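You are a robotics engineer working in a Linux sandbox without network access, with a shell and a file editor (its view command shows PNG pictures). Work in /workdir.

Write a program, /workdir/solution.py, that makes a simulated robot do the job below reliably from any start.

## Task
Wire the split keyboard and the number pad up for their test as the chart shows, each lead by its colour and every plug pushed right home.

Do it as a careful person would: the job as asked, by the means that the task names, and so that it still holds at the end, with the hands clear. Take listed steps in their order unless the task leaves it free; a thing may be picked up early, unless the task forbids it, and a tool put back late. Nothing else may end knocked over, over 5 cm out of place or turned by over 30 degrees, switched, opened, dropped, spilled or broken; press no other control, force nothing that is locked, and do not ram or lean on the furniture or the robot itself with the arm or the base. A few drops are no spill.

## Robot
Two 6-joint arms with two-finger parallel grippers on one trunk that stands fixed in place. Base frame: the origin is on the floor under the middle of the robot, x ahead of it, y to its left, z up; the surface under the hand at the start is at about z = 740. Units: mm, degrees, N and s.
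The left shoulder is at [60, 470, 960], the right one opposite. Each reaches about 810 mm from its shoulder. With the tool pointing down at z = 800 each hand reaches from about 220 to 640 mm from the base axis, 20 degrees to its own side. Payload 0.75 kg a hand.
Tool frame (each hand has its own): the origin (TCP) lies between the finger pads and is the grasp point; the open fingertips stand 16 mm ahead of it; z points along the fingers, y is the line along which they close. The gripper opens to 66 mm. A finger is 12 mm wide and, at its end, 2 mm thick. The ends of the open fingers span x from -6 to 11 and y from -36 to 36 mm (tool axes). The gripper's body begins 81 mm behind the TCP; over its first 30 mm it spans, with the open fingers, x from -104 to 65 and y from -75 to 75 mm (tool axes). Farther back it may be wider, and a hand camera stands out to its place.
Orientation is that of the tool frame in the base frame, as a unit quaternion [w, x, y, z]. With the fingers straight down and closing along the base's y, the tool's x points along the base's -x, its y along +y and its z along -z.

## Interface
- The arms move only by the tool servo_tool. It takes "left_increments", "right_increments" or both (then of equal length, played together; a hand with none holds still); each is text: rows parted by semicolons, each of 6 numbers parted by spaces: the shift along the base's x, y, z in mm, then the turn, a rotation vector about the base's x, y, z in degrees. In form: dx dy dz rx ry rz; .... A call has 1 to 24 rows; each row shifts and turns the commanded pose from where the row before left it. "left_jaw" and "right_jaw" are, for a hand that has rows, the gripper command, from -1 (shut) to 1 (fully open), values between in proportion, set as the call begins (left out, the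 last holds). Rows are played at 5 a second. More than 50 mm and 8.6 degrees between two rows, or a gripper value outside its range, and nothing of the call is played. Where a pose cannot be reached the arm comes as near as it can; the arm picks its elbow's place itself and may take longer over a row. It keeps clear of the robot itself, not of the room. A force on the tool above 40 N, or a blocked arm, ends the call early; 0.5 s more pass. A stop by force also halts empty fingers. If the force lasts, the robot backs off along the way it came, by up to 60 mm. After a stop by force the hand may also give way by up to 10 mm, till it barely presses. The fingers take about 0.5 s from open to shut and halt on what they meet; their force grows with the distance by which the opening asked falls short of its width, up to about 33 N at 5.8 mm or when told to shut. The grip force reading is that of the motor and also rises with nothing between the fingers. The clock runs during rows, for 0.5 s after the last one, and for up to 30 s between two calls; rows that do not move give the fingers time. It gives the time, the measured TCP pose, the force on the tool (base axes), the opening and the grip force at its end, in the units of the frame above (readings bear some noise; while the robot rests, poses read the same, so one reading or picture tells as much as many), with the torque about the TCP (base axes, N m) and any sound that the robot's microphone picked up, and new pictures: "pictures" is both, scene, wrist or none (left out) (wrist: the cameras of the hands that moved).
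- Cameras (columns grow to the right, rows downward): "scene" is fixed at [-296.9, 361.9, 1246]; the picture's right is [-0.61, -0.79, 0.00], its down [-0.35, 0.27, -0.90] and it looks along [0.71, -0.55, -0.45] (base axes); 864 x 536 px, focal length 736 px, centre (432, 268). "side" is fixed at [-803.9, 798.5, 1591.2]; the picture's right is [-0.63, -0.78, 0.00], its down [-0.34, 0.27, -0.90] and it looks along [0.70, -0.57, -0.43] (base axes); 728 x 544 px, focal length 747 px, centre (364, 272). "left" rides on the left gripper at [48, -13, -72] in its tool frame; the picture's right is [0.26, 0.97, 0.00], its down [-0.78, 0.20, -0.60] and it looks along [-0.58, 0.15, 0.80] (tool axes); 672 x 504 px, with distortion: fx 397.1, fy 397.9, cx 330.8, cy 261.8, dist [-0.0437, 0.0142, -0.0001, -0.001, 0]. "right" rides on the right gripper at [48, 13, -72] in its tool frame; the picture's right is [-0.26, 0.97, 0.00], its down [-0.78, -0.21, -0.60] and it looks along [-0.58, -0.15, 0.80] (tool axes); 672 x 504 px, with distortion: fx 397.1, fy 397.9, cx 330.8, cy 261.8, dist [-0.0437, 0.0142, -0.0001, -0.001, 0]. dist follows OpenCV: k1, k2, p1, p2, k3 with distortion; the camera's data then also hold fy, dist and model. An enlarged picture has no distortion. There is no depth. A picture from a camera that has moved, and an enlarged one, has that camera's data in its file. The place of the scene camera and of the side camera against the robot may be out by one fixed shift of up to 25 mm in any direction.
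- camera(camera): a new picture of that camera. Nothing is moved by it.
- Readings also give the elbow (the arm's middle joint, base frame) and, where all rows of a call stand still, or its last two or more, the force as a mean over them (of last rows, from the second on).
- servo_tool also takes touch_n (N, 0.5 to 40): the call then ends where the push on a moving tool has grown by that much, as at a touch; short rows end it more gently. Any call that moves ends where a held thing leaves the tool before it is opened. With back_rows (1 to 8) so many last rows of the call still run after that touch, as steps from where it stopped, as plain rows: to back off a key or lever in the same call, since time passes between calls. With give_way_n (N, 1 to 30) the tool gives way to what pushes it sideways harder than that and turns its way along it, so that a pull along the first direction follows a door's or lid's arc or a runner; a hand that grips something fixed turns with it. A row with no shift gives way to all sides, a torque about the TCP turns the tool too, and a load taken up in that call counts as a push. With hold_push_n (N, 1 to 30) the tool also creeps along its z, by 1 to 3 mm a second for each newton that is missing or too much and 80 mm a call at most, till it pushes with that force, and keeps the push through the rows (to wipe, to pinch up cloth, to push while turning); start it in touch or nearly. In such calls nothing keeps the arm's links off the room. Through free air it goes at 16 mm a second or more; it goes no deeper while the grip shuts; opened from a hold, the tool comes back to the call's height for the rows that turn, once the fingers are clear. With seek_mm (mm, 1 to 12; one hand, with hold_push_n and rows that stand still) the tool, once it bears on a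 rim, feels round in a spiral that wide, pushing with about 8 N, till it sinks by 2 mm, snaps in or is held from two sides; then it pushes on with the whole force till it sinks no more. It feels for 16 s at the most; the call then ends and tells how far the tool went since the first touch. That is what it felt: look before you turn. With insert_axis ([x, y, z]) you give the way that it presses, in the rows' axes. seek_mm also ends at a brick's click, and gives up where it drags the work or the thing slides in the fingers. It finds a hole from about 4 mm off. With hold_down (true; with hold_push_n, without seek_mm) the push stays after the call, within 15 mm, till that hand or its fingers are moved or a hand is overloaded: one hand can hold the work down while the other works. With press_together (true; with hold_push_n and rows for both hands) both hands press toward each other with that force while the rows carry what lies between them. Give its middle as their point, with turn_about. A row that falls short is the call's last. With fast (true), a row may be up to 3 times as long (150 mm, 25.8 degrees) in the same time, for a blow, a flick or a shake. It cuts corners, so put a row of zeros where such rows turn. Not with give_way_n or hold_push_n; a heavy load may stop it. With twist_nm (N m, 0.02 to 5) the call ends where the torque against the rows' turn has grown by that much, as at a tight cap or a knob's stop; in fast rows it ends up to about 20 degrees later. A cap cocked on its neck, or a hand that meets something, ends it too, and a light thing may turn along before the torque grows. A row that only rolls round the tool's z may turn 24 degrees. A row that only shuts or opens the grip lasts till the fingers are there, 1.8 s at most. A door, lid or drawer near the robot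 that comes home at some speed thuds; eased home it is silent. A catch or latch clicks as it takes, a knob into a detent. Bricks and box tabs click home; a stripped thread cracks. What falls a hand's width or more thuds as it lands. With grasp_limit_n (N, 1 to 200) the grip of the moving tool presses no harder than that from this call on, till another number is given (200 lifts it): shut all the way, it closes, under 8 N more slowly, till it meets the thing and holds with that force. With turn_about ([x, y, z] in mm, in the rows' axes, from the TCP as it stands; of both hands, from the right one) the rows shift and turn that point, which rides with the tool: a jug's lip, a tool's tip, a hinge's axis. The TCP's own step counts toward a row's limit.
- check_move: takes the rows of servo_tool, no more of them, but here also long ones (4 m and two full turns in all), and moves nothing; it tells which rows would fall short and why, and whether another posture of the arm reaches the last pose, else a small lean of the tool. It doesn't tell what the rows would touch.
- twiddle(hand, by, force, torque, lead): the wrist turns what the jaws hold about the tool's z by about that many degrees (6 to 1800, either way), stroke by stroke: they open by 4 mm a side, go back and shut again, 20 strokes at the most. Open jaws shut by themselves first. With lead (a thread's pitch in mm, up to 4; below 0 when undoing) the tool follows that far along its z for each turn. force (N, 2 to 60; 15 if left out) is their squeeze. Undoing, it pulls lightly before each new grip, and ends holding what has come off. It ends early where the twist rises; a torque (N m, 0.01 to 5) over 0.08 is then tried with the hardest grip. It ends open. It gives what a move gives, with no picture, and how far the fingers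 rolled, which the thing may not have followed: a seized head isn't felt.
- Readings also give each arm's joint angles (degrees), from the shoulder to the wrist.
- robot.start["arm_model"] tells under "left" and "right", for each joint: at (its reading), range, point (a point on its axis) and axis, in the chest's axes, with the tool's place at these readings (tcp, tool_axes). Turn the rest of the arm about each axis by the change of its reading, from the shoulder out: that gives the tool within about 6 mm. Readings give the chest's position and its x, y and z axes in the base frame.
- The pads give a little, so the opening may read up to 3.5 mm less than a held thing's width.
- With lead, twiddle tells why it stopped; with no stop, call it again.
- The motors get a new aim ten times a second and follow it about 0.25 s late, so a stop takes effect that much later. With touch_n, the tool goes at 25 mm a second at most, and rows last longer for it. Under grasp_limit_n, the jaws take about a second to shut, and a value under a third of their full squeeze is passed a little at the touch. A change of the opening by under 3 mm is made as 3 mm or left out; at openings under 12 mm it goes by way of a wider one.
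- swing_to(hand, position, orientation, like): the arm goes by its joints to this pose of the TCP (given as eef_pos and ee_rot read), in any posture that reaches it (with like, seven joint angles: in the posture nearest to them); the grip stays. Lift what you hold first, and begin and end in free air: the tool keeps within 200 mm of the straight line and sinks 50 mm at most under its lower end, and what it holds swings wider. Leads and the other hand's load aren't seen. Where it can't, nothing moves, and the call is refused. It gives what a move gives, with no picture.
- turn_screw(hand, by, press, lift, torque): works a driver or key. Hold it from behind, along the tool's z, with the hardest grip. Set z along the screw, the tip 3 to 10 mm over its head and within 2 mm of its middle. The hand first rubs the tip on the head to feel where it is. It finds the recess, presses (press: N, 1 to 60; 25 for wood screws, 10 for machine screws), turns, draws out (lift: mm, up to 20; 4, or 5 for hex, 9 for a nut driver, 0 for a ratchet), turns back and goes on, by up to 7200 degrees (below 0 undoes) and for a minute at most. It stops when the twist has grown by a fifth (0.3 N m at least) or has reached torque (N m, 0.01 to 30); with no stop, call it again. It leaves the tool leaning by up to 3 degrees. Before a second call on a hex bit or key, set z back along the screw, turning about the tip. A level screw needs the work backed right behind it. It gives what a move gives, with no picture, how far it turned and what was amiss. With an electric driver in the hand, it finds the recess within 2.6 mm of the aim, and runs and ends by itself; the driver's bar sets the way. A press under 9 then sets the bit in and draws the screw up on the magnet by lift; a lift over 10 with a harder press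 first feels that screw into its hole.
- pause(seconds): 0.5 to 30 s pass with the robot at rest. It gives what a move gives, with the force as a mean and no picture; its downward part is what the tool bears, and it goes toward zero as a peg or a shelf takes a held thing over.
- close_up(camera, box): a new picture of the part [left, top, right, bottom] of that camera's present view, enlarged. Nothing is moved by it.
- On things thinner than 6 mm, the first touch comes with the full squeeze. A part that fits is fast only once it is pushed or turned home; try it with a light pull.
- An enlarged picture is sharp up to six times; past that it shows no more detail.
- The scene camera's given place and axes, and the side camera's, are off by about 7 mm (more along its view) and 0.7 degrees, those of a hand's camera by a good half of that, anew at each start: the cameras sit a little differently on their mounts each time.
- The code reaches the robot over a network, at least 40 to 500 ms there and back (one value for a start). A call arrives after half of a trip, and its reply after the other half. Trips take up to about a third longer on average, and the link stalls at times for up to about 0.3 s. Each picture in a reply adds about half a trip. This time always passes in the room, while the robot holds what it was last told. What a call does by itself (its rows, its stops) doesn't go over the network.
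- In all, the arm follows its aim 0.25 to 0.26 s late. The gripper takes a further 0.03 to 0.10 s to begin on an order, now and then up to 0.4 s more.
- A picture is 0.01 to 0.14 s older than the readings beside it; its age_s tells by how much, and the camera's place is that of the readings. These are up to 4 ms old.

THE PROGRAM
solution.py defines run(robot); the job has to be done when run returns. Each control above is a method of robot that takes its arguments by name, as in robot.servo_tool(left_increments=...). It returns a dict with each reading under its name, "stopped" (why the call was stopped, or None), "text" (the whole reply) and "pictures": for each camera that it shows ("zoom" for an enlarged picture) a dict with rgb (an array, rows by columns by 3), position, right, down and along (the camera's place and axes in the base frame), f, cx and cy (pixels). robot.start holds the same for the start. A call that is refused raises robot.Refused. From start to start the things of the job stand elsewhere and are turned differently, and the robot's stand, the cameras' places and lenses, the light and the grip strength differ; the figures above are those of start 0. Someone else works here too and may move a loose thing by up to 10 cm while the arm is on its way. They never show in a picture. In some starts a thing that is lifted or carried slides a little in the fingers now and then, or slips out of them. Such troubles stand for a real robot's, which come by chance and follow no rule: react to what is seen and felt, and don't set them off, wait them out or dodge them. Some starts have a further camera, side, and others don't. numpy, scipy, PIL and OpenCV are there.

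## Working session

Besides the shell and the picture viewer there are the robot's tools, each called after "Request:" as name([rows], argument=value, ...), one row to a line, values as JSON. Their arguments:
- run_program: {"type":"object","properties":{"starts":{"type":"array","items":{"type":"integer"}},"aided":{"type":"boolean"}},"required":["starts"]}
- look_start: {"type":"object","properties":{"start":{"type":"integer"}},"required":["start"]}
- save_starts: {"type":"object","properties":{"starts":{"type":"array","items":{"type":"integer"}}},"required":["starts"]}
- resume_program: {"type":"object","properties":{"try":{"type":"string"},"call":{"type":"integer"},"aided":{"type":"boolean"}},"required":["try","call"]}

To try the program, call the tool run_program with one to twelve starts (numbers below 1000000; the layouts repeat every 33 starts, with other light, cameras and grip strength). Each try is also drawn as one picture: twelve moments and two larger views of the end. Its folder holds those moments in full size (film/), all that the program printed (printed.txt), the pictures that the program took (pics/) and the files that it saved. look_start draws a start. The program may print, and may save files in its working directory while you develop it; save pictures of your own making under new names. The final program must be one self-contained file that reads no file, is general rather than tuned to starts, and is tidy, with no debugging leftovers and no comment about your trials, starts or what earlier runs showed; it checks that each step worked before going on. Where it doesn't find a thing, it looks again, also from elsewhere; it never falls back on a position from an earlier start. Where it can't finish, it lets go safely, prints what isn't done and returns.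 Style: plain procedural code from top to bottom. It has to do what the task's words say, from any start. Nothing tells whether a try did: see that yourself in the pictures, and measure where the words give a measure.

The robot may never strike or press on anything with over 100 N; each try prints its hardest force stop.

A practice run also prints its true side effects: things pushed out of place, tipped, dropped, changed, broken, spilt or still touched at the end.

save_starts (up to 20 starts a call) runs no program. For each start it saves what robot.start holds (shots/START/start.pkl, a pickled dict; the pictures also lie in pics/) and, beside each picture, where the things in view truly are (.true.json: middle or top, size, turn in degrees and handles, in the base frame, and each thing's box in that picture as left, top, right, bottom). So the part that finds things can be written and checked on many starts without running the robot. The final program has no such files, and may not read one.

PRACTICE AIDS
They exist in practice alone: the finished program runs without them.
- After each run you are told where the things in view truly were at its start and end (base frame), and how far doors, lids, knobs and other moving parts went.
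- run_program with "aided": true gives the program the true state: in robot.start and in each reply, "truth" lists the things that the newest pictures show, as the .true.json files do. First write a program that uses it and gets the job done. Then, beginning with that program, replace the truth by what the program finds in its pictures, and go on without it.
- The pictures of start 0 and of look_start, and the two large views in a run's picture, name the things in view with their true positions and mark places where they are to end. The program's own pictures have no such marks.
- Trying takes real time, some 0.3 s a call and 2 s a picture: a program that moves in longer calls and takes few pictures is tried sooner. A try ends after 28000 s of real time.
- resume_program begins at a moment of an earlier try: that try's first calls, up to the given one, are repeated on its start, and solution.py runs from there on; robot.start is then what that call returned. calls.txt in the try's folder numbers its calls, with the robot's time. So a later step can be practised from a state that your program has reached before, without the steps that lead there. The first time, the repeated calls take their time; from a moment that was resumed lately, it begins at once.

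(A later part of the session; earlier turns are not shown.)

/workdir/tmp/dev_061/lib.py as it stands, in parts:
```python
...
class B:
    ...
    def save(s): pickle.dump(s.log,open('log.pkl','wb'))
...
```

View /workdir/runs/061_start499/film.png

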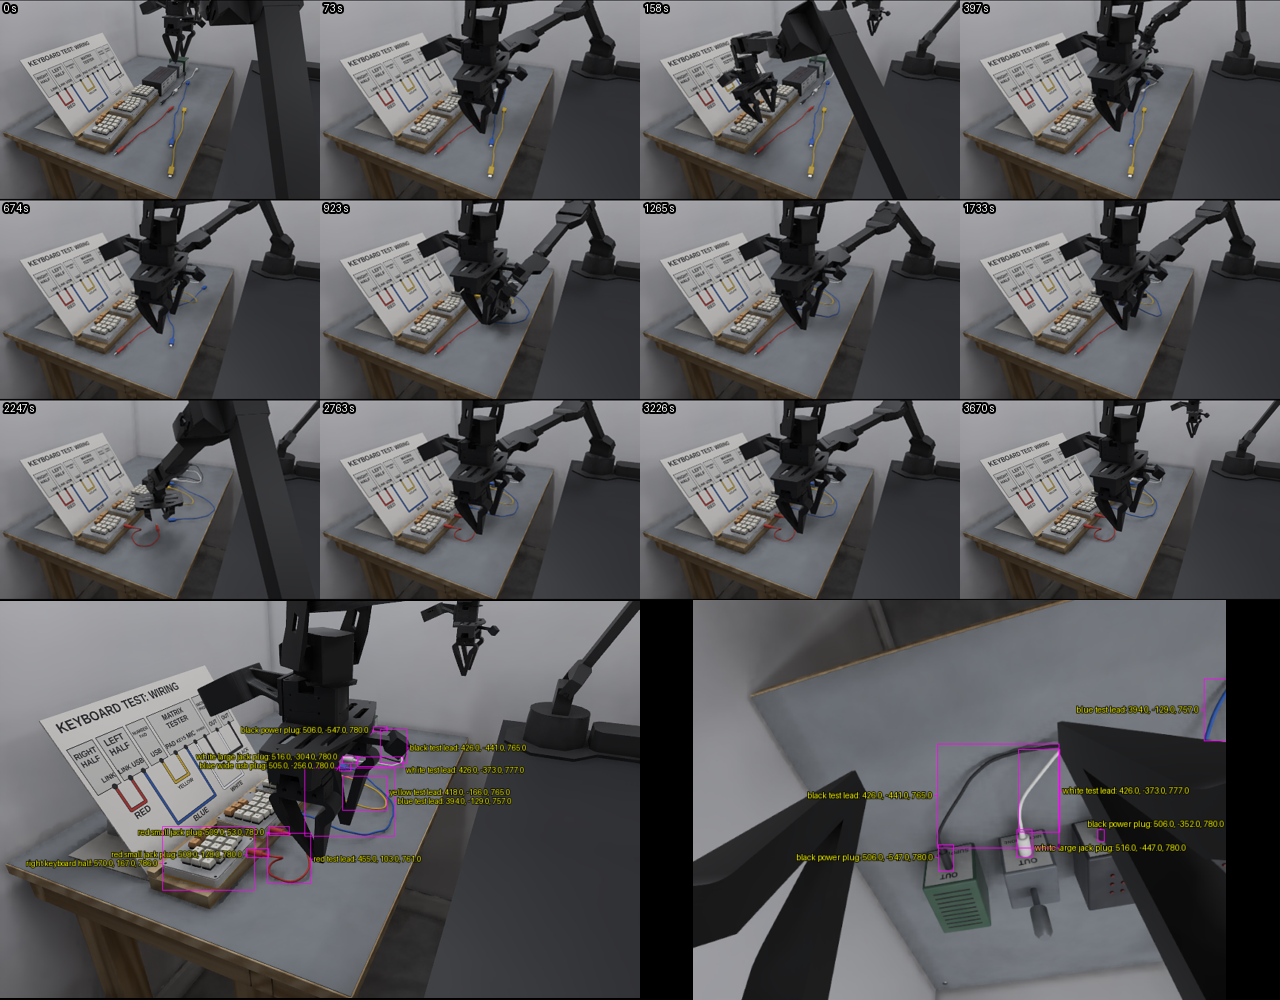

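```bash
cd /workdir; ls runs/061_start499/pics/*.png | sed 's/.*\///' | sort -n | tail -60 | tr '\n' ' '; echo; head -5 runs/061_start499/calls.txt; tail -5 runs/061_start499/calls.txt; ls runs/061_start499/film; wc -l dev/*.py; cat dev/job.py
```

```text
2082_zoom.png 2083_right.png 2085_zoom.png 2086_right.png 2088_zoom.png 2089_right.png 2091_zoom.png 2092_right.png 2094_zoom.png 2095_right.png 2097_zoom.png 2098_right.png 2104_zoom.png 2117_zoom.png 2118_right.png 2122_zoom.png 2135_zoom.png 2136_right.png 2142_zoom.png 2156_zoom.png 2157_right.png 2162_zoom.png 2175_zoom.png 2176_right.png 2179_zoom.png 2180_left.png 2182_zoom.png 2183_left.png 2186_zoom.png 2187_right.png 2189_zoom.png 2190_right.png 2192_zoom.png 2193_right.png 2195_zoom.png 2196_right.png 2198_zoom.png 2199_right.png 2201_zoom.png 2202_right.png 2204_zoom.png 2205_right.png 2207_zoom.png 2208_right.png 2214_zoom.png 2227_zoom.png 2228_right.png 2234_zoom.png 2247_zoom.png 2249_right.png 2255_zoom.png 2268_zoom.png 2269_right.png 2275_zoom.png 2288_zoom.png 2289_right.png 2292_zoom.png 2293_left.png 2295_zoom.png 2296_left.png 
1 2.4 s servo_tool
2 2.8 s camera
3 4.5 s servo_tool
4 4.9 s camera
5 7.4 s servo_tool
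2212 3663.8 s servo_tool
2213 3664.2 s close_up
2214 3664.8 s camera
2215 3668.2 s servo_tool
2216 3669.5 s servo_tool
00_0s.png
01_73s.png
02_158s.png
03_397s.png
04_674s.png
05_923s.png
06_1265s.png
07_1733s.png
08_2247s.png
09_2763s.png
10_3226s.png
11_3670s.png
    12 dev/a1.py
     8 dev/a2.py
    44 dev/a3.py
    12 dev/a4.py
    16 dev/b1.py
     9 dev/b2.py
    34 dev/b3.py
    29 dev/b4.py
     9 dev/b5.py
    21 dev/b6.py
    15 dev/build.py
    14 dev/c1.py
    16 dev/c2.py
    32 dev/d1.py
    35 dev/d10.py
    30 dev/d11.py
    17 dev/d12.py
    26 dev/d13.py
    27 dev/d14.py
    27 dev/d15.py
    12 dev/d16.py
    30 dev/d17.py
     7 dev/d18.py
    17 dev/d19.py
    24 dev/d2.py
    15 dev/d20.py
     9 dev/d21.py
    14 dev/d22.py
    37 dev/d3.py
    40 dev/d4.py
    15 dev/d5.py
    19 dev/d6.py
    21 dev/d7.py
    11 dev/d8.py
    21 dev/d9.py
   183 dev/devices.py
    12 dev/edit.py
    20 dev/exp_stand.py
    30 dev/experiment.py
   286 dev/faces.py
    45 dev/fingers.py
    11 dev/gaps.py
    11 dev/hist.py
    71 dev/hooks.py
   327 dev/job.py
    35 dev/kin.py
    57 dev/lib.py
    38 dev/m0.py
    23 dev/m1.py
   250 dev/motion.py
    13 dev/mv.py
    13 dev/picks.py
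   205 dev/plugs.py
    21 dev/r1.py
    25 dev/r10.py
    22 dev/r11.py
    17 dev/r2.py
    14 dev/r3.py
    17 dev/r4.py
    16 dev/r5.py
    40 dev/r6.py
    25 dev/r7.py
    20 dev/r8.py
    11 dev/r9.py
    12 dev/show.py
    25 dev/slack.py
    23 dev/t1.py
    15 dev/t10.py
    51 dev/t11.py
    11 dev/t12.py
    14 dev/t13.py
    22 dev/t14.py
    23 dev/t2.py
    20 dev/t3.py
    22 dev/t4.py
    23 dev/t5.py
    20 dev/t6.py
    29 dev/t7.py
    34 dev/t8.py
    23 dev/t9.py
   470 dev/table.py
    41 dev/view.py
  3461 total
from table import *  # DEV

# ---------------------------------------------------------------- plugging in

FEEL = 4.5  # the push with which a pin feels for a mouth


def see_held(arm, plug):
    """Fits the plug in the fingers anew. Gives the enlarged view, or None if the plug isn't there."""
    if not holds(arm, plug):
        return None
    view, held = look(arm, place(arm['pose'], PINCH - (8, 0, 0)), 1.9), plug['held']
    square = frame(turn([0, np.arctan2(held[2, 0], -held[0, 0]), 0]) @ DOWN, held[:3, 3] * (1, 0, 1))
    doubt = np.r_[3, 0.6, 2, np.radians([2, 5, 1.5])]
    fits = {slid: fit_plug(view, plug['kind'], plug['colour'], view['hand'] @ square @ frame(origin=(slid, 0, 0)), doubt) for slid in (0, -6, 6)}
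    pose, quality = fits[max(fits, key=lambda slid: fits[slid][1] - abs(slid) / 75)]
    jot(view, 'plug', kind=plug['kind'], colour=plug['colour'], pose=pose, quality=quality, hidden=True)  # DEV
    plug.update(held=inverse(view['hand']) @ pose, cover=cover_on(view, plug['kind'], pose))
    say('held', six(plug['held'], frame(DOWN)) * [-1, 1, -1, 1, 1, 1], quality)  # DEV
    return view if quality > 0.28 else None


def pin_tip(plug):
    return plug['held'] @ frame(origin=(PINS[plug['kind']][0], 0, 0))


def hand_for(plug, socket, tip):
    """The hand's pose that holds the plug in line with a socket, its tip at this point from the mouth."""
    return mouth_of(socket) @ frame(turn([np.radians(socket['lean']), 0, 0]), tip) @ inverse(pin_tip(plug))


def tip_at(arm, plug, socket):
    """Where the tip of the held plug is, from the mouth of a socket."""
    return gap(mouth_of(socket), arm['pose'] @ pin_tip(plug))[:3]


def stand_for(arm, plug, socket):
    """Where to hold a plug's tip, from its socket, so that the mouth shows in the middle of the slit between the fingers."""
    view = past_fingers({**arm['view'], 'pose': arm['mount']}, np.eye(4), arm['width'])
    tips = np.array([(-18, 0.6 * arm['mount'][1, 3] + aside, 0) for aside in np.arange(-20, 20.1, 0.5)])
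    mouths = [place(inverse(hand_for(plug, socket, tip)), mouth_of(socket)[:3, 3]) for tip in tips]
    return np.average(tips, 0, sample(view['clear'], pixels(view, [mouths]))[0] + 1e-6)


def see_both(arm, plug, socket, doubt):
    """Holds the plug before its socket and fits both anew, the face within a doubt of its depth. Tells whether both were seen."""
    for aside, up in ((0, 0), (2.5, -2), (-2.5, -2), (-5, -4), (5, -4)):
        hand = hand_for(plug, socket, stand_for(arm, plug, socket) + (0, aside, up))
        settle(arm, hand, (9, 1.5 if up else 3, 9), 3, pin_tip(plug)[:3, 3], stride=10)
        view = see_held(arm, plug)
        if view is None or is_covered(plug['cover']):
            return False
        parts = [place(view['hand'] @ plug['held'], part) for part in plug_parts(plug['kind'])]
        views = [hiding(each, parts, 0.3) for each in (view, look(arm))]
        face, found, shown = fit_face(views, socket['face'], socket['patches'], (6, 3, 1.5, 1), 0.7,
                                      np.r_[doubt, 4, 4, np.radians([0.3] * 3)])
        for v in views: jot(v, 'face', pose=face, centres=[m['centre'] for m, _ in found])  # DEV
        say('face', six(face, socket['face']), shown, len(found), ''.join(m['name'][0] for m, _ in found), max([norm(m[2]) for m in D['misses']]), true(socket['device']))  # DEV
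        if len(found) > 2 or shows_mouth(socket, found):
            socket['face'] = face
            return True
    return False


def touch_face(arm, plug, socket):
    """Touches the face with the pin, beside the mouth, and corrects its depth along the camera's line of sight."""
    sight = mouth_of(socket)[:3, 3] - (arm['pose'] @ arm['mount'])[:3, 3]
    beside = np.array([0, np.sign(arm['mount'][1, 3]) * (8 + MOUTHS[plug['kind']][1] / 2), 0])
    go(arm, hand_for(plug, socket, beside + (2, 0, 0)), stride=6, free=False)
    go(arm, hand_for(plug, socket, beside + (tip_at(arm, plug, socket)[0] + 0.6, 0, 0)), push=(FEEL, 0, 0), stride=4, free=False)
    tip = tip_at(arm, plug, socket)
    say('touch', tip, tip - beside, arm['force'])  # DEV
    socket['face'] = moved(socket['face'], sight / sight[0] * tip[0])


def enter(arm, plug, socket):
    """Feels the pin into the mouth with a light push, from one place after another. Tells whether it went in."""
    for spot in np.array([(0, 0, 0.4), (0, 0, 1.4), (0, 0, -0.6), (0, 1.1, 0.7), (0, -1.1, 0.1)]):
        settle(arm, hand_for(plug, socket, spot - (2.5, 0, 0)), (1.3, 0.6, 0.6), 3, pin_tip(plug)[:3, 3], stride=6)
        say('ready', spot, tip_at(arm, plug, socket))  # DEV
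        go(arm, hand_for(plug, socket, spot + (0.7, 0, 0)), stride=3, free=False)
        drift = np.zeros(3)
        for step in range(6):
            tip = tip_at(arm, plug, socket)
            say('feel', step, tip, arm['force'])  # DEV
            if tip[0] > (1.4 if step < 3 else 0.5) or arm['snapped']:
                return True
            if step < 5:
                drift += 0.3 * np.clip(tip - spot, -2, 2) * (0, 1, 1)
                go(arm, hand_for(plug, socket, spot - drift + (0.6, 0, 0)), push=(FEEL * (tip[0] > -1.2 or step > 0), 0, 0), free=False)
    return False


def push_home(arm, plug, socket):
    """Pushes the plug in along its axis, harder and harder, rocks it if it sticks, and pushes once more when it has snapped."""
    length, force, tip = PINS[plug['kind']][0], 5, tip_at(arm, plug, socket)
    axis = (tip - np.clip(tip, -1.2, 1.2)) * (0, 1, 1)
    rocks = [(0, 0, 0)] + [(0, 0, 2), (0, 0, -2), (0, 2, 0), (0, -2, 0)] * int(not socket['filled'] or socket['out'] > 1)
    for _ in range(25):
        home, force = arm['snapped'], max(force, 19 * arm['snapped'])
        ahead = np.clip(length - 1 - tip[0], 1, 6 if force < 10 else 1)
        stopped = go(arm, hand_for(plug, socket, axis + rocks[0] + (tip[0] + ahead, 0, 0)), push=(force, 0, 0), stride=5, free=False)['stopped']
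        before, tip = tip, tip_at(arm, plug, socket)
        if tip[0] > length + 3:  # the keyboard has slid
            axis[1] = tip[1]
        say('push', force, rocks[0], tip, arm['snapped'], arm['force'], 'STOPPED' if stopped else '')  # DEV
        if not arm['snapped'] and (tip[0] < before[0] + 2.5 or tip[0] > length - 2):
            if force < 26 and not any(rocks[0]) and not stopped:
                force += 7
            else:
                force = max(5, force - 4 * bool(stopped))
                rocks.pop(0)
        if home or not rocks or not holds(arm, plug) or (force > 19 and tip[0] < 1.8):
            break


def insert(arm, plug, socket):
    """Brings the held plug to its socket and pushes it in. Tells whether it is in, home or not."""
    arm['snapped'] = False
    if see_held(arm, plug) is None or is_covered(plug['cover']):
        return False
    start, hand = arm['pose'], moved(hand_for(plug, socket, stand_for(arm, plug, socket)), (-12, 0, 12))
    go(arm, moved(start, (min(0, hand[0, 3] - 28 - start[0, 3]), 0, 0)), moved(hand, (-28, 0, CARRY - hand[2, 3])), hand, stride=25)
    say('carried', arm['pose'][:3, 3] - hand[:3, 3])  # DEV
    if norm(arm['pose'][:3, 3] - hand[:3, 3]) > 22 or not see_both(arm, plug, socket, 3):
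        return False
    for _ in range(3):
        touch_face(arm, plug, socket)
        if not see_both(arm, plug, socket, 0.1):
            return False
        if enter(arm, plug, socket):
            push_home(arm, plug, socket)
        tip = tip_at(arm, plug, socket)
        say('TRY', plug['kind'], socket['device'], arm['side'], socket['tilt'], 'home', arm['snapped'], tip)  # DEV
        if not arm['snapped']: look(arm, place(arm['pose'], PINCH - (8, 0, 0)), 1.9); say('true', true(socket['device']), true(plug['colour'] + ' ' + plug['kind'] + ' plug'))  # DEV
        if arm['snapped'] or tip[0] > PINS[plug['kind']][0] / 2 + 1:
            return True
        inside = arm['pose']
        go(arm, hand_for(plug, socket, tip * (0, 1, 1) - (4, 0, 0)), stride=6, free=False)
        if not see_both(arm, plug, socket, 3):
            if tip[0] > 2:  # the pin sticks, and the keyboard has come along
                go(arm, inside, stride=6, push=(8, 0, 0), free=False)
            return tip[0] > 2
    return False


def push_again(arm, socket):
    """Takes hold of a plug that stands out of its socket and pushes it home. Tells whether it got hold of it."""
    kind, hand = socket['kind'], hand_pose((0, 0, 0), 0, socket['tilt'])
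    plug = {'kind': kind, 'colour': socket['colour'], 'grip': {'behind': HOLD, 'width': BODIES[kind][0]},
            'held': inverse(moved(hand, (-HOLD, 0, -1) - place(hand, PINCH)))}
    hand = hand_for(plug, socket, (PINS[kind][0] - socket['out'], 0, 0))
    settle(arm, backed(hand, 0, 20), 1.5, 2, opening=BODIES[kind][0] + 13)
    settle(arm, hand, 1, 2, stride=6)
    play(arm, [arm['aim']] * 4, 0)
    arm['snapped'], held = False, see_held(arm, plug) is not None
    if held:
        push_home(arm, plug, socket)
    say('PUSH AGAIN', socket['out'], held, arm['snapped'])  # DEV
    let_go(arm, BODIES[kind][0])
    return held


# ---------------------------------------------------------------- the job

CHART = [('black', 'tester', 'POWER'), ('black', 'supply', 'OUT'),  # the two ends of each lead, the left one first
         ('white', 'tester', 'MIC'), ('white', 'microphone', 'OUT'),
         ('yellow', 'number pad', 'USB'), ('yellow', 'tester', 'PAD'),
         ('blue', 'left half', 'USB'), ('blue', 'tester', 'KEYS'),
         ('red', 'right half', 'LINK'), ('red', 'left half', 'LINK')]


def working_order(job, sockets):
    """The sockets in the order to serve them in.

    A lead that is in lies over those that are not, and a plug that was carried across it would wind its lead round it.
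    So the leads go in from right to left, and a right plug that lies beyond one of them is first drawn through under it.
    """
    def push(socket):
        outward = np.sign(mouth_of(socket)[1, 3] - mouth_of(mate_of(job, socket))[1, 3])
        return outward * (socket['plug']['pose'][1, 3] - mouth_of(socket)[1, 3]) if socket['plug'] else np.inf

    order = []
    for left, right in zip(sockets[::2], sockets[1::2]):
        pointing = [end['plug']['pose'][1, 0] if end['plug'] else 0 for end in (left, right)]
        if left['kind'] == right['kind'] and pointing[0] < pointing[1]:
            left['plug'], right['plug'] = right['plug'], left['plug']
        y = mouth_of(right)[1, 3]
        last = max((mouth_of(socket)[1, 3] for socket in order if mouth_of(socket)[1, 3] < y), default=-np.inf)
        if push(right) > y - last - 2 * PINS[right['kind']][0]:
            left['draw'] = min(y + 15, last + 75) + LEADS[left['colour']]
        order += sorted((left, right), key=push) if left['draw'] is None else [right, left] if 'usb' in left['kind'] else [left, right]
    say('ORDER', [(s['colour'], s['device'], s['draw'] and round(s['draw'])) for s in order])  # DEV
    return order


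def check_socket(job, socket):
    """Looks at a socket and notes whether a plug is in it, how far that stands out and whether it is home. Tells whether it was seen.

    A plug is home if it was pushed home and has not come out since by more than the socket's 'limit'.
    """
    seen = face_again(take_arm(job, socket['side']), socket)
    if seen is None and survey(job, socket):
        seen = face_again(job['arms'][socket['side']], socket)
    if seen is None:
        return False
    view, empty = seen
    out = None if empty else gap_at(socket, view)
    say('OUT', out, socket['limit'])  # DEV
    if out is None:
        socket['filled'] = socket['home'] = socket['home'] and not empty
    else:
        socket.update(filled=True, out=out, home=socket['home'] and out < socket['limit'], limit=min(socket['limit'], out + 0.35))
    return True


def heard_pop(job):
    """Whether a plug was heard to come out of its socket in this round."""
    return any(arm['popped'] for arm in job['arms'].values())


def fetch(job, socket):
    """Finds a socket's plug, frees it if need be, and takes it up with the hand that serves the socket. Gives the plug, or None."""
    missed, swept = [], []
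    if mate_of(job, socket)['draw'] is not None:
        draw_lead(job, mate_of(job, socket))
    for _ in range(14):
        plug = None if heard_pop(job) else find_plug(job, socket)
        if plug is None:
            return None
        say('PLUG', plug['colour'], plug['kind'], middle_of(plug['pose']), heading(plug['pose']), 'roll', roll_of(plug['pose']), socket['device'], 'room', row_line(job, plug['pose'][1, 3]) - middle_of(plug['pose'])[0], true(plug['colour'] + ' ' + socket['kind'] + ' plug'))  # DEV
        grip = min((make_grip(plug, behind, socket['tilt']) for behind in (HOLD, 13, 21)), key=lambda grip: round(grip['squeeze'] / 3))
        if plug['kind'] == socket['kind'] and not missed and grip['squeeze'] < 14 and can_take(job, socket['side'], plug['kind'], plug['pose'], grip):
            if pick_up(job, socket['side'], socket, grip):
                if socket['draw'] is not None:
                    draw_along(job, job['arms'][socket['side']], socket)
                return plug
            missed.append(grip['behind'])
            if plug['kind'] == socket['kind']:
                continue
        shift_plug(job, socket, free_places(job, socket), missed, swept)
    return None


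def plug_in(job, socket):
    """Sees to it that a socket has its plug home. Tells whether anything had to be done."""
    for attempt in range(5):
        if not check_socket(job, socket) or socket['home'] or attempt == 4:
            return attempt > 0
        socket['limit'] = 0.7 if socket['filled'] else 0.15
        if socket['filled']:
            socket['home'] = push_again(job['arms'][socket['side']], socket)
            continue
        arm, plug = job['arms'][socket['side']], fetch(job, socket)
        if plug is None:
            return True
        socket['filled'], socket['home'] = insert(arm, plug, socket), arm['snapped']
        if socket['filled'] or not holds(arm, plug):
            let_go(arm, plug['grip']['width'])
        else:
            go(arm, backed(arm['pose'], 15, 0), backed(arm['pose'], 40, CARRY - arm['pose'][2, 3]), stride=15)
            put_down(arm, plug, next(free_places(job, socket), plug['pose']))
            if 'screws' in FACES[socket['device']]:
                push_to_rail(job, socket['device'])


def make_job(robot):
    job = {'arms': {side: make_arm(robot, side) for side in PARK}, 'chance': np.random.default_rng(0), 'sockets': []}
    for colour, device, label in CHART:
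        kind, across = FACES[device]['sockets'][label]
        job['sockets'].append({'colour': colour, 'device': device, 'label': label, 'kind': kind, 'across': across, 'filled': False,
                               'home': False, 'limit': 0, 'plug': None, 'hints': [], 'draw': None, 'moves': 0, 'sense': 1})
    return job


def prepare(job):
    """Finds the devices, their sockets and the plugs. Gives the sockets that can be served, in the order to serve them in."""
    for arm in job['arms'].values():
        calibrate(arm)
    if not find_row(job):
        return []
    for device in FACES:
        if 'screws' in FACES[device]:
            push_to_rail(job, device)
        for socket in sorted(job['sockets'], key=lambda socket: socket['across']):
            if socket['device'] == device:
                survey(job, socket)
    sockets = [socket for socket in job['sockets'] if 'face' in socket and 'face' in mate_of(job, socket)]
    for stand in STANDS[4::-1]:
        overview(job, sockets, *stand)
    for socket in sorted(sockets, key=lambda socket: -max(socket['hints'], key=lambda hint: hint[0], default=(0, (0, 0)))[1][1]):
        find_plug(job, socket)
    return working_order(job, sockets)


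def wire_up(job, order):
    """Goes through the sockets, and again as long as any of them needed work: a plug may have been pulled out meanwhile."""
    for _ in range(7):
        busy = job['arms']['left']['popped'] = job['arms']['right']['popped'] = False
        for socket in order:
            if job.get('at') not in (None, (socket['colour'], socket['device'])): continue  # DEV
            job['at'] = (socket['colour'], socket['device']); checkpoint(socket['colour'] + ' ' + socket['device'], job); job['at'] = None  # DEV
            busy |= plug_in(job, socket)
            say('RESULT', socket['colour'], socket['device'], socket['home'])  # DEV
            if D['calls'] > 1500: return  # DEV
            if heard_pop(job):
                break
        if not busy:
            return


def run(robot):
    robot = Spy(robot)  # DEV
    job = restore(robot) or make_job(robot)  # DEV-ALT job = make_job(robot)
    try:
        job['order'] = prepare(job) if 'order' not in job else job['order']  # DEV
        wire_up(job, wanted(job['order']))  # DEV-ALT wire_up(job, prepare(job))
    except robot.Refused as refusal:
        print('Stopped, as the robot refused a call:', refusal)
        for arm in job['arms'].values():
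            if arm['pose'][2, 3] < CARRY + 10:
                let_go(arm, 16)
    for side, arm in job['arms'].items():
        fly(arm, hand_pose(PARK[side]), OPEN)
    for socket in job['sockets']:
        if not socket['home']:
            print('Not done: the %(colour)s lead is not in the %(label)s socket of the %(device)s.' % socket)
```

```bash
cd /workdir; python - <<'E'
from PIL import Image, ImageDraw
import glob,os
names=[2207,2208,2214,2227,2228,2234,2247,2249,2268,2275,2288,2289]
fs={int(os.path.basename(f).split('_')[0]):f for f in glob.glob('runs/061_start499/pics/*.png')}
W,H=448,336
im=Image.new('RGB',(W*4,H*3))
for i,n in enumerate(names):
    a=Image.open(fs[n]).convert('RGB').resize((W,H))
    ImageDraw.Draw(a).text((4,4),os.path.basename(fs[n]),fill=(255,255,0))
    im.paste(a,((i%4)*W,(i//4)*H))
im.save('tmp/m499.png')
E
grep -n "def gap_at" -A45 dev/devices.py; grep -n "def face_again" -A30 dev/devices.py
```

```text
172:def gap_at(socket, view):
173-    """How far the plug in a socket stands out, where the line of sight to it meets the socket's height, or None if none is seen."""
174-    mouth, length = mouth_of(socket), PINS[socket['kind']][0]
175-    fits = [fit_plug(view, socket['kind'], socket['colour'], mouth @ frame(origin=(-out, 0, 0)),
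176-                     np.r_[4, np.r_[0.3, 0.3, np.radians([0.5, 1, 1])] * (1 + 2 * out / length)])
177-            for out in np.arange(0, length, 3)]
178-    pose, quality = max(fits, key=lambda fit: fit[1] * (norm(gap(mouth, fit[0])[1:3]) < 2.5))
179-    jot(view, 'plug', kind=socket['kind'], colour=socket['colour'], pose=pose, quality=quality)  # DEV
180-    say('gap', socket['kind'], six(pose, mouth), quality, [(round(float(q), 2), six(p, mouth)[:3].round(1)) for p, q in fits[:3]])  # DEV
181-    shoulder, eye = (place(inverse(mouth), each[:3, 3]) for each in (pose, view['pose']))
182-    shine = 0.8 * (socket['colour'] == 'black')  # its shining rim makes a black plug seem deeper in
183-    return shoulder[2] * eye[0] / eye[2] - shoulder[0] + shine if quality > 0.35 and norm(shoulder[1:]) < 2.5 else None
158:def face_again(arm, socket):
159-    """Looks at a surveyed socket and fits its face anew. Gives the enlarged view and whether the mouth is seen empty, or None."""
160-    fly(arm, viewpoint(mouth_of(socket)[:3, 3], socket['tilt']), OPEN)
161-    views, expected = [look(arm, mouth_of(socket)[:3, 3], 2.3), look(arm)], level_frame(socket['face'])
162-    start = vote(views[1], expected, socket['patches'], (15, 15), 3)[0]
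163-    face, found, shown = fit_face(views, start, socket['patches'], (4, 1.5, 1), 0.7, np.r_[8, 5, 5, np.radians([0.7, 0.5, 2])], expected)
164-    say('again', socket['device'], socket['label'], six(face, socket['face']), len(found), shown, true(socket['device']))  # DEV
165-    for v in views: jot(v, 'face', pose=face, centres=[m['centre'] for m, _ in found])  # DEV
166-    if len(found) < max(3, 0.3 * shown):
167-        return None
168-    socket['face'] = face
169-    return views[0], shows_mouth(socket, found)
170-
171-
172-def gap_at(socket, view):
173-    """How far the plug in a socket stands out, where the line of sight to it meets the socket's height, or None if none is seen."""
174-    mouth, length = mouth_of(socket), PINS[socket['kind']][0]
175-    fits = [fit_plug(view, socket['kind'], socket['colour'], mouth @ frame(origin=(-out, 0, 0)),
176-                     np.r_[4, np.r_[0.3, 0.3, np.radians([0.5, 1, 1])] * (1 + 2 * out / length)])
177-            for out in np.arange(0, length, 3)]
178-    pose, quality = max(fits, key=lambda fit: fit[1] * (norm(gap(mouth, fit[0])[1:3]) < 2.5))
179-    jot(view, 'plug', kind=socket['kind'], colour=socket['colour'], pose=pose, quality=quality)  # DEV
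180-    say('gap', socket['kind'], six(pose, mouth), quality, [(round(float(q), 2), six(p, mouth)[:3].round(1)) for p, q in fits[:3]])  # DEV
181-    shoulder, eye = (place(inverse(mouth), each[:3, 3]) for each in (pose, view['pose']))
182-    shine = 0.8 * (socket['colour'] == 'black')  # its shining rim makes a black plug seem deeper in
183-    return shoulder[2] * eye[0] / eye[2] - shoulder[0] + shine if quality > 0.35 and norm(shoulder[1:]) < 2.5 else None
```

View /workdir/tmp/m499.png

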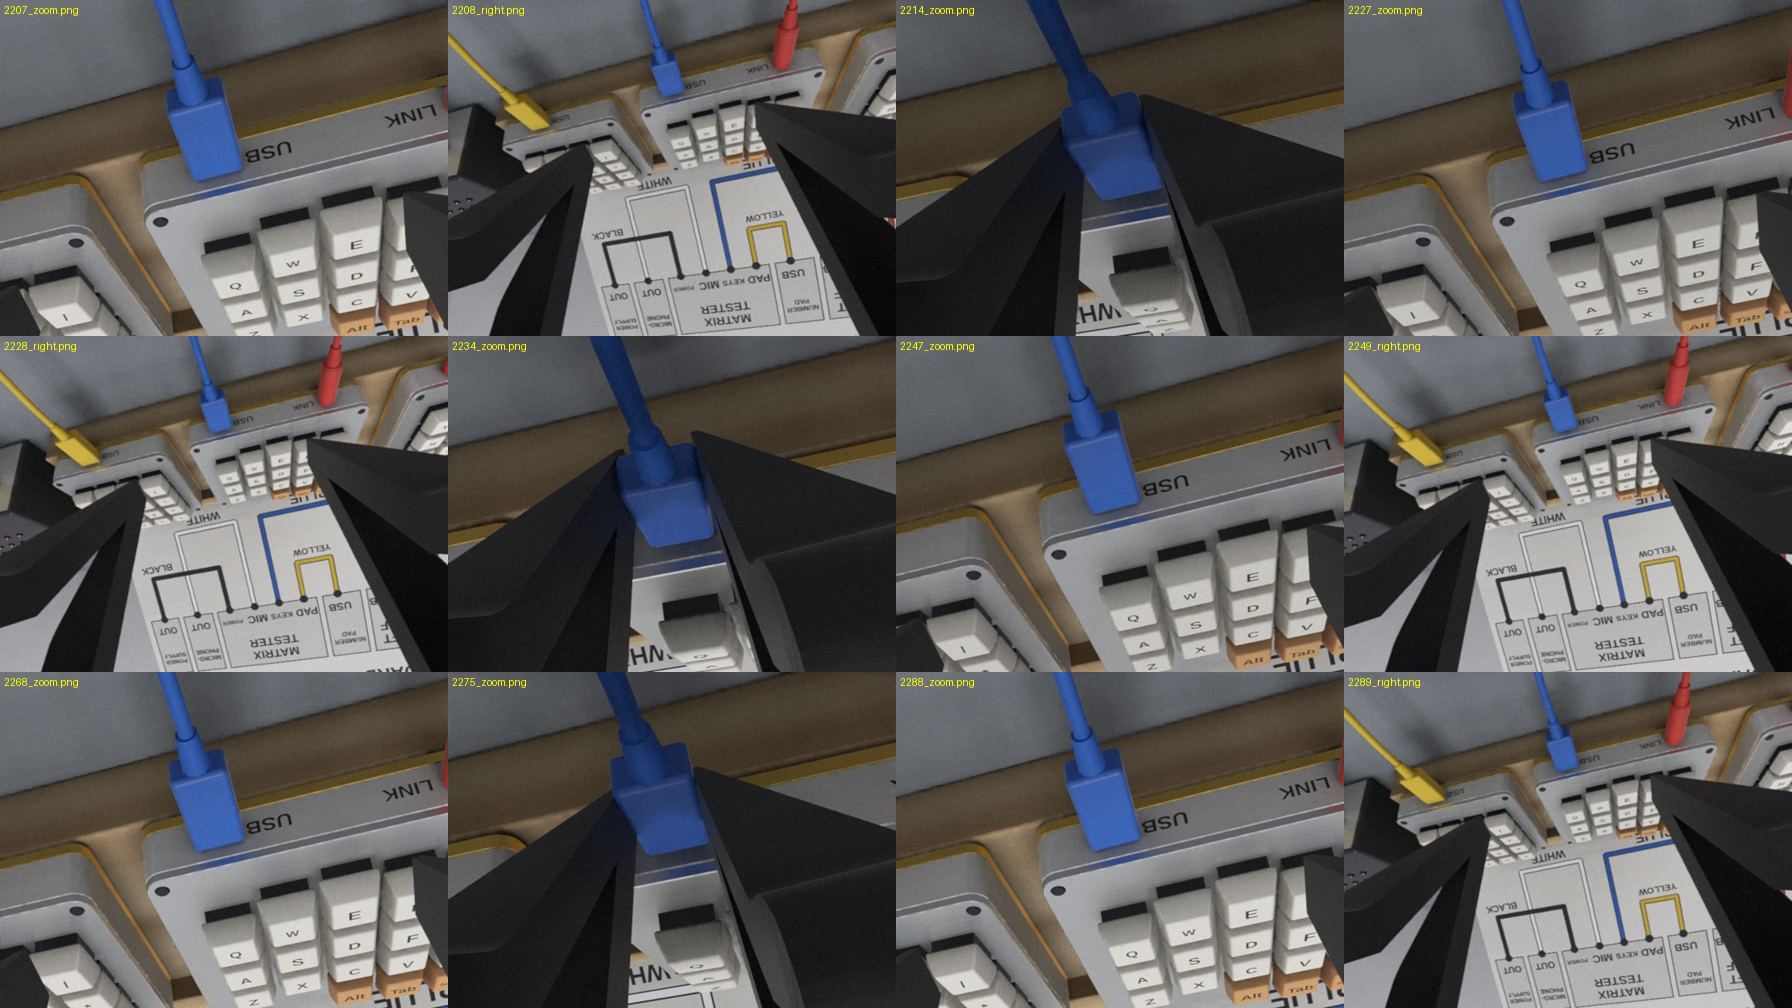

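```bash
cd /workdir; cat dev/gaps.py; cat dev/lib.py; sed -n 1,157p dev/devices.py; cat runs/061_start499/pics/2288_zoom.json
```

```text
import sys,re,glob,collections
for f in sorted(glob.glob('/workdir/runs/%s_start*/out.txt' % sys.argv[1])):
    G=collections.OrderedDict(); key=None
    for l in open(f):
        if l.startswith('CHECKPOINT'): key=' '.join(w[:5] for w in l.split()[2:4])
        if l.startswith('gap '):
            v=[float(x) for x in re.search(r'\[(.*?)\]',l).group(1).split()]
            G.setdefault(key,[]).append('%.1f'%(v[0]+float(sys.argv[2])*v[2]))
        if l.startswith('PUSH AGAIN'): G.setdefault(key,[]).append('P'+l.split()[-1][0])
        if l.startswith('TRY') and 'False' in l: G.setdefault(key,[]).append('F')
    print(f.split('/')[3], ' | '.join(k[:3]+k.split()[1][:2]+' '+','.join(v) for k,v in G.items()))
import numpy as np, time, pickle, cv2
from kin import *
np.set_printoptions(precision=2,suppress=True,linewidth=200)
DOWN=np.diag([-1.,1,-1])
def hand(p,yaw=0,tilt=0,roll=0):
    return T_(rv([0,0,np.radians(yaw)])@rv([np.radians(roll),0,0])@rv([0,-np.radians(tilt),0])@DOWN,p)
class B:
    def __init__(s,robot,start0=None):
        s.robot=robot; s.r=robot.start; s.log=[('start',robot.start)]
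        S=start0 or robot.start
        s.arm={h:arm(S,h) for h in ('left','right')}
        s.cmd={h:pose(robot.start,h) for h in ('left','right')}
        s.truth={}
        s.note(robot.start)
    def note(s,r):
        for t in r.get('truth') or []:
            s.truth[(t['name'],)+tuple(t['centre'])]=t
    def play(s,h,Ts,still=0,jaw=None,tag='',**kw):
        rows=[];T0=s.cmd[h]
        for T in Ts:
            d=dpose(T,T0); d[3:]=np.degrees(d[3:]); rows.append(' '.join('%.4f'%v for v in d)); T0=T
        rows+=['0 0 0 0 0 0']*still
        a={h+'_increments':';'.join(rows)}
        if jaw is not None: a[h+'_jaw']=jaw
        t=time.time()
        r=s.robot.servo_tool(**a,**kw); s.cmd[h]=T0; s.r=r; s.note(r)
        r['cmd']=T0; r['hand']=h
        e=dpose(pose(r,h),T0); e[3:]=np.degrees(e[3:])
        extra=[l for l in r['text'].split('\n') if not l.startswith(('time','left_','right_','chest','left joints','right joints'))]
        print(tag,h,T0[:3,3],'err',e,'F',r.get(h+'_mean force',r[h+'_force']),'w',r[h+'_width'],r['stopped'] or '','t',r['time'],'real %.1f'%(time.time()-t),*extra,flush=True)
        s.log.append((tag,r))
        return r
    def go(s,h,T,step=40,still=0,**kw):
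        T0=s.cmd[h]; d=dpose(T,T0)
        n=int(max(1,np.ceil(np.linalg.norm(d[:3])/step),np.ceil(np.degrees(np.linalg.norm(d[3:]))/8)))
        Ts=[T_(rv(d[3:]*k/n)@T0[:3,:3],T0[:3,3]+d[:3]*k/n) for k in range(1,n+1)]
        while len(Ts)+still>24:
            s.play(h,Ts[:20]); Ts=Ts[20:]
        return s.play(h,Ts,still=still,**kw)
    def look(s,h,tag=''):
        r=s.robot.camera(camera=h); s.note(r); r['hand']=h; s.log.append((tag,r)); return r['pictures'][h]
    def zoom(s,h,c,z,tag=''):
        w,hh=672/z,504/z
        x=min(max(c[0]-w/2,0),672-w); y=min(max(c[1]-hh/2,0),504-hh)
        r=s.robot.close_up(camera=h,box=[int(x),int(y),int(x+w),int(y+hh)]); s.note(r); r['hand']=h; s.log.append((tag,r)); return r['pictures']['zoom']
    def save(s): pickle.dump(s.log,open('log.pkl','wb'))
def camT(p): 
    return T_(Rot.from_matrix(np.array([p['right'],p['down'],p['along']]).T).as_matrix(),p['position'])
def Kof(p): return np.array([[p['f'],0,p['cx']],[0,p.get('fy',p['f']),p['cy']],[0,0,1.]])
def proj(p,X,C=None):
    C=camT(p) if C is None else C
    Xc=(np.atleast_2d(X)-C[:3,3])@C[:3,:3]
    return cv2.projectPoints(Xc.astype(float),np.zeros(3),np.zeros(3),Kof(p),np.array(p.get('dist',np.zeros(5)),float))[0][:,0]
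def camera_in_tool(S,h): return np.linalg.inv(pose(S,h))@camT(S['pictures'][h])
import builtins,sys
def quiet():
    f=open('out.txt','w',buffering=1); sys.stdout=f
from motion import *  # DEV

# ---------------------------------------------------------------- the devices

ROW = {'right half': (-8, 452, 0), 'left half': (0, 305, 0), 'number pad': (-8, 178, 0),
       'tester': (0, 0, 0), 'microphone': (0, -167, 0), 'supply': (0, -270, 0)}  # roughly where the faces stand, from the tester's
BENCH = np.array([(-250, -420), (0, 580)])  # the corners of the table before the devices, likewise; a wall stands along its right end
SOCKET_HEIGHT = 780.0
CAPSULE = np.array([(30, 0, 55), (30, 0, 70), (30, 0, 85)])  # the part of the microphone that stands out above the row, from its face
PARK = {'left': (280, 330, 1000), 'right': (280, -470, 1000)}
CARRY = 825.0  # a height of the hand at which it clears the leads and the plugs that are in


def fly(arm, target, opening=None):
    """Takes the empty hand to a pose in free air, over all that lies between."""
    start = arm['pose']
    level = max(900.0, min(start[2, 3], target[2, 3]))
    near = norm(start[:2, 3] - target[:2, 3]) < 110 and abs(heading(start) - heading(target)) < 30
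    over = [moved(pose, (0, max(0, arm['wall'] + 140 - pose[1, 3]), max(0, level - pose[2, 3]))) for pose in (start, target)]
    return go(arm, *[pose for pose, end in zip(over, (start, target)) if not near and norm(pose - end) > 5], target, opening=opening)


def take_arm(job, side):
    """Gives the arm of this side, with the other one out of its way."""
    other = job['arms']['right' if side == 'left' else 'left']
    if norm(other['pose'][:3, 3] - PARK[other['side']]) > 30:
        fly(other, hand_pose(PARK[other['side']]))
    return job['arms'][side]


def calibrate(arm):
    """Finds where the camera sits on the hand, from the fingertips in the mean of some pictures of the table."""
    pictures = []
    for step in range(6):
        x, y, z = PARK[arm['side']]
        fly(arm, hand_pose((x + 20 * step, y - np.sign(y) * 50 * step, z - 20), 0, -15), OPEN)
        pictures.append(look(arm)['soft'])
        if step > 0:
            mount, quality = fit_mount({**arm['view'], 'soft': np.mean(pictures, 0), 'pose': arm['stated mount']}, arm['width'])
            say('mount', arm['side'], six(mount, arm['stated mount']), quality)  # DEV
            if quality > 0.93 - 0.06 * step:
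                arm['mount'] = mount
                return


def viewpoint(point, tilt):
    """The hand's pose for a look at a point of a face, such that the fingers hide only what is above it."""
    return hand_pose(point + (-30 - tilt, 0, 110 - tilt), 0, tilt)


def serving(job, point, leans=(0,)):
    """The arm, tilt and lean for work on a point near the faces: an arm that is stretched out, or a straight wrist, is hard to steer."""
    def merit(choice):
        side, tilt, lean = choice
        poses = (hand_pose(point + (-45, 0, 10), 0, tilt + 9, lean), hand_pose(point + (-20, 0, 10), 0, tilt, lean), viewpoint(point, tilt))
        postures = [posture(job['arms'][side], pose) for pose in poses]
        if any(joints is None for joints in postures):
            return -200 - tilt - abs(lean) - abs(point[1] - PARK[side][1])
        bend, room = np.degrees([min(joints[2] for joints in postures), wrist_room(postures[0], job['arms'][side]['least bend'])])
        return min(bend, 70) + min(room, 3) - 0.4 * tilt - 100 * (tilt > 30) - 0.2 * abs(lean) + 8 * (side == 'left')

    return max(itertools.product(PARK, (20, 25, 30, 35, 40), leans), key=merit)


def find_row(job):
    """Finds the tester, and from it roughly where the other devices stand. Tells whether it was found."""
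    arm = take_arm(job, 'right')
    for x, y in itertools.product((280, 350, 220), (-260, -330, -190)):
        fly(arm, hand_pose((x, y, 920), 0, 10), OPEN)
        face, quality = seek_face(look(arm), face_marks('tester'), frame(origin=(x + 200, y, SOCKET_HEIGHT)), (110, 70, 40))
        say('tester', six(face), quality)  # DEV
        job['places'] = {'tester': arm['pose'][:3, 3] - place(inverse(face), arm['pose'][:3, 3])}
        if quality > 0.5 and find_face(job, arm, 'tester', 0, 20):
            job['places'] = {device: job['places']['tester'] + shift for device, shift in ROW.items()}
            arm['wall'] = job['places']['tester'][1] + BENCH[0][1]
            return True
    return False


def bare_marks(job, device):
    """The marks of a face, less the mouths that have a plug in them."""
    taken = [on_face(socket['across'], 0) for socket in job['sockets'] if socket['device'] == device and socket['filled']]
    return [mark for mark in face_marks(device) if all(norm(mark['centre'] - mouth) > 1 for mouth in taken)]


def find_face(job, arm, device, across, tilt):
    """Looks at a device from before a point of its face. Gives the view from there and the face's pose, or None."""
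    marks = bare_marks(job, device)
    for back, spread in (((0, 0, 0), (35, 35, 25)), ((-70, 0, 40), (90, 110, 40)), ((-40, 50, 20), (80, 80, 30))):
        for _ in range(3):
            guess = frame(origin=job['places'][device])
            fly(arm, viewpoint(place(guess, on_face(across, 0)) + back, tilt), OPEN)
            view = look_square(arm, guess[0, 3] + 100)
            face, quality = seek_face(view, marks, guess, spread)
            say('survey', device, six(face), quality)  # DEV
            jot(view, 'face', pose=face, centres=[m['centre'] for m in marks])  # DEV
            if quality < 0.55:
                break
            job['places'][device] = face[:3, 3]
            if not any(back) and norm(face[:3, 3] - guess[:3, 3]) < 22:
                return view, face
            back, spread = (0, 0, 0), (20, 20, 20)
    return None


def push_to_rail(job, device):
    """Slides a keyboard back against the rail of its tray, which is to take the push on its plugs."""
    side, tilt, _ = serving(job, job['places'][device])
    arm, tilt = take_arm(job, side), max(tilt, 25)
    if find_face(job, arm, device, 0, tilt) is None:
        return
    hand, force = hand_pose((0, 0, 0), 0, tilt), 7
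    hand = moved(hand, job['places'][device] + (0, 0, 3) - place(hand, TOE))
    go(arm, moved(hand, (-25, 0, 10)), moved(hand, (-12, 0, 0)), opening=44)
    go(arm, hand, stride=6, free=False)
    slid = arm['pose'][0, 3] - hand[0, 3]
    for _ in range(20):
        lift = (force > 15) * force / 4  # its front feet may hang over the edge of the tray
        stopped = go(arm, moved(hand, (slid + 2, 0, 0)), stride=6, push=(force, 0, lift), free=False)['stopped']
        last, slid = slid, arm['pose'][0, 3] - hand[0, 3]
        say('rail', force, arm['pose'][:3, 3] - hand[:3, 3])  # DEV
        force = force + 4 if slid < last + 2 else min(force, 11)
        if stopped or force > (23 if job['places'][device][0] + slid < job['places']['tester'][0] - 8 else 15):
            break
    say('pushed', device, slid, arm['pose'][:3, 3] - hand[:3, 3])  # DEV
    job['places'][device] = job['places'][device] + (slid, 0, 0)
    go(arm, moved(hand, (slid - 12, 0, 0)), moved(hand, (slid - 50, 0, 70)))


def mouth_of(socket):
    return socket['face'] @ frame(origin=on_face(socket['across'], 0))


def shows_mouth(socket, found):
    return any(norm(mark['centre'] - on_face(socket['across'], 0)) < 1 for mark, _ in found)


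def survey(job, socket):
    """Looks at a socket with the empty hand that is to serve it, and notes its pose and the look of the face around it."""
    device, marks = socket['device'], bare_marks(job, socket['device'])
    leans = (0,) if 'usb' in socket['kind'] else (0, -6, 6, -12, 12, -18, 18)
    side, tilt, lean = serving(job, job['places'][device] + on_face(socket['across'], 0), leans)
    arm = take_arm(job, side)
    seen = find_face(job, arm, device, socket['across'], tilt)
    if seen is None:
        return False
    view, face = seen
    views = [look(arm, place(face, on_face(socket['across'], 0)), 2.3), view]
    face, found, _ = fit_face(views, face, marks, (2, 1.5, 1), 0.55, np.r_[10, 10, 10, np.radians([0.7, 0.5, 3])], frame(origin=face[:3, 3]))
    socket.update(side=side, tilt=tilt, lean=lean, face=face)
    if 'patches' not in socket or shows_mouth(socket, found):
        socket['patches'] = face_patches(views, face, marks)
    say('socket', device, socket['label'], side, tilt, lean, six(socket['face']), len(socket['patches']), ' '.join('%s%.1f' % (m[0][0], norm(m[2])) for m in D['misses']), true(device))  # DEV
    for v in views: jot(v, 'face', pose=face, centres=[m['centre'] for m in marks])  # DEV
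    return True


{"position": [383.0, -0.8, 901.2], "right": [0.2122, 0.9703, 0.1163], "down": [0.365, -0.1891, 0.9116], "along": [0.9065, -0.1509, -0.3943], "f": 897.7, "cx": 318.5, "cy": 522.2, "age_s": 0.041}
```

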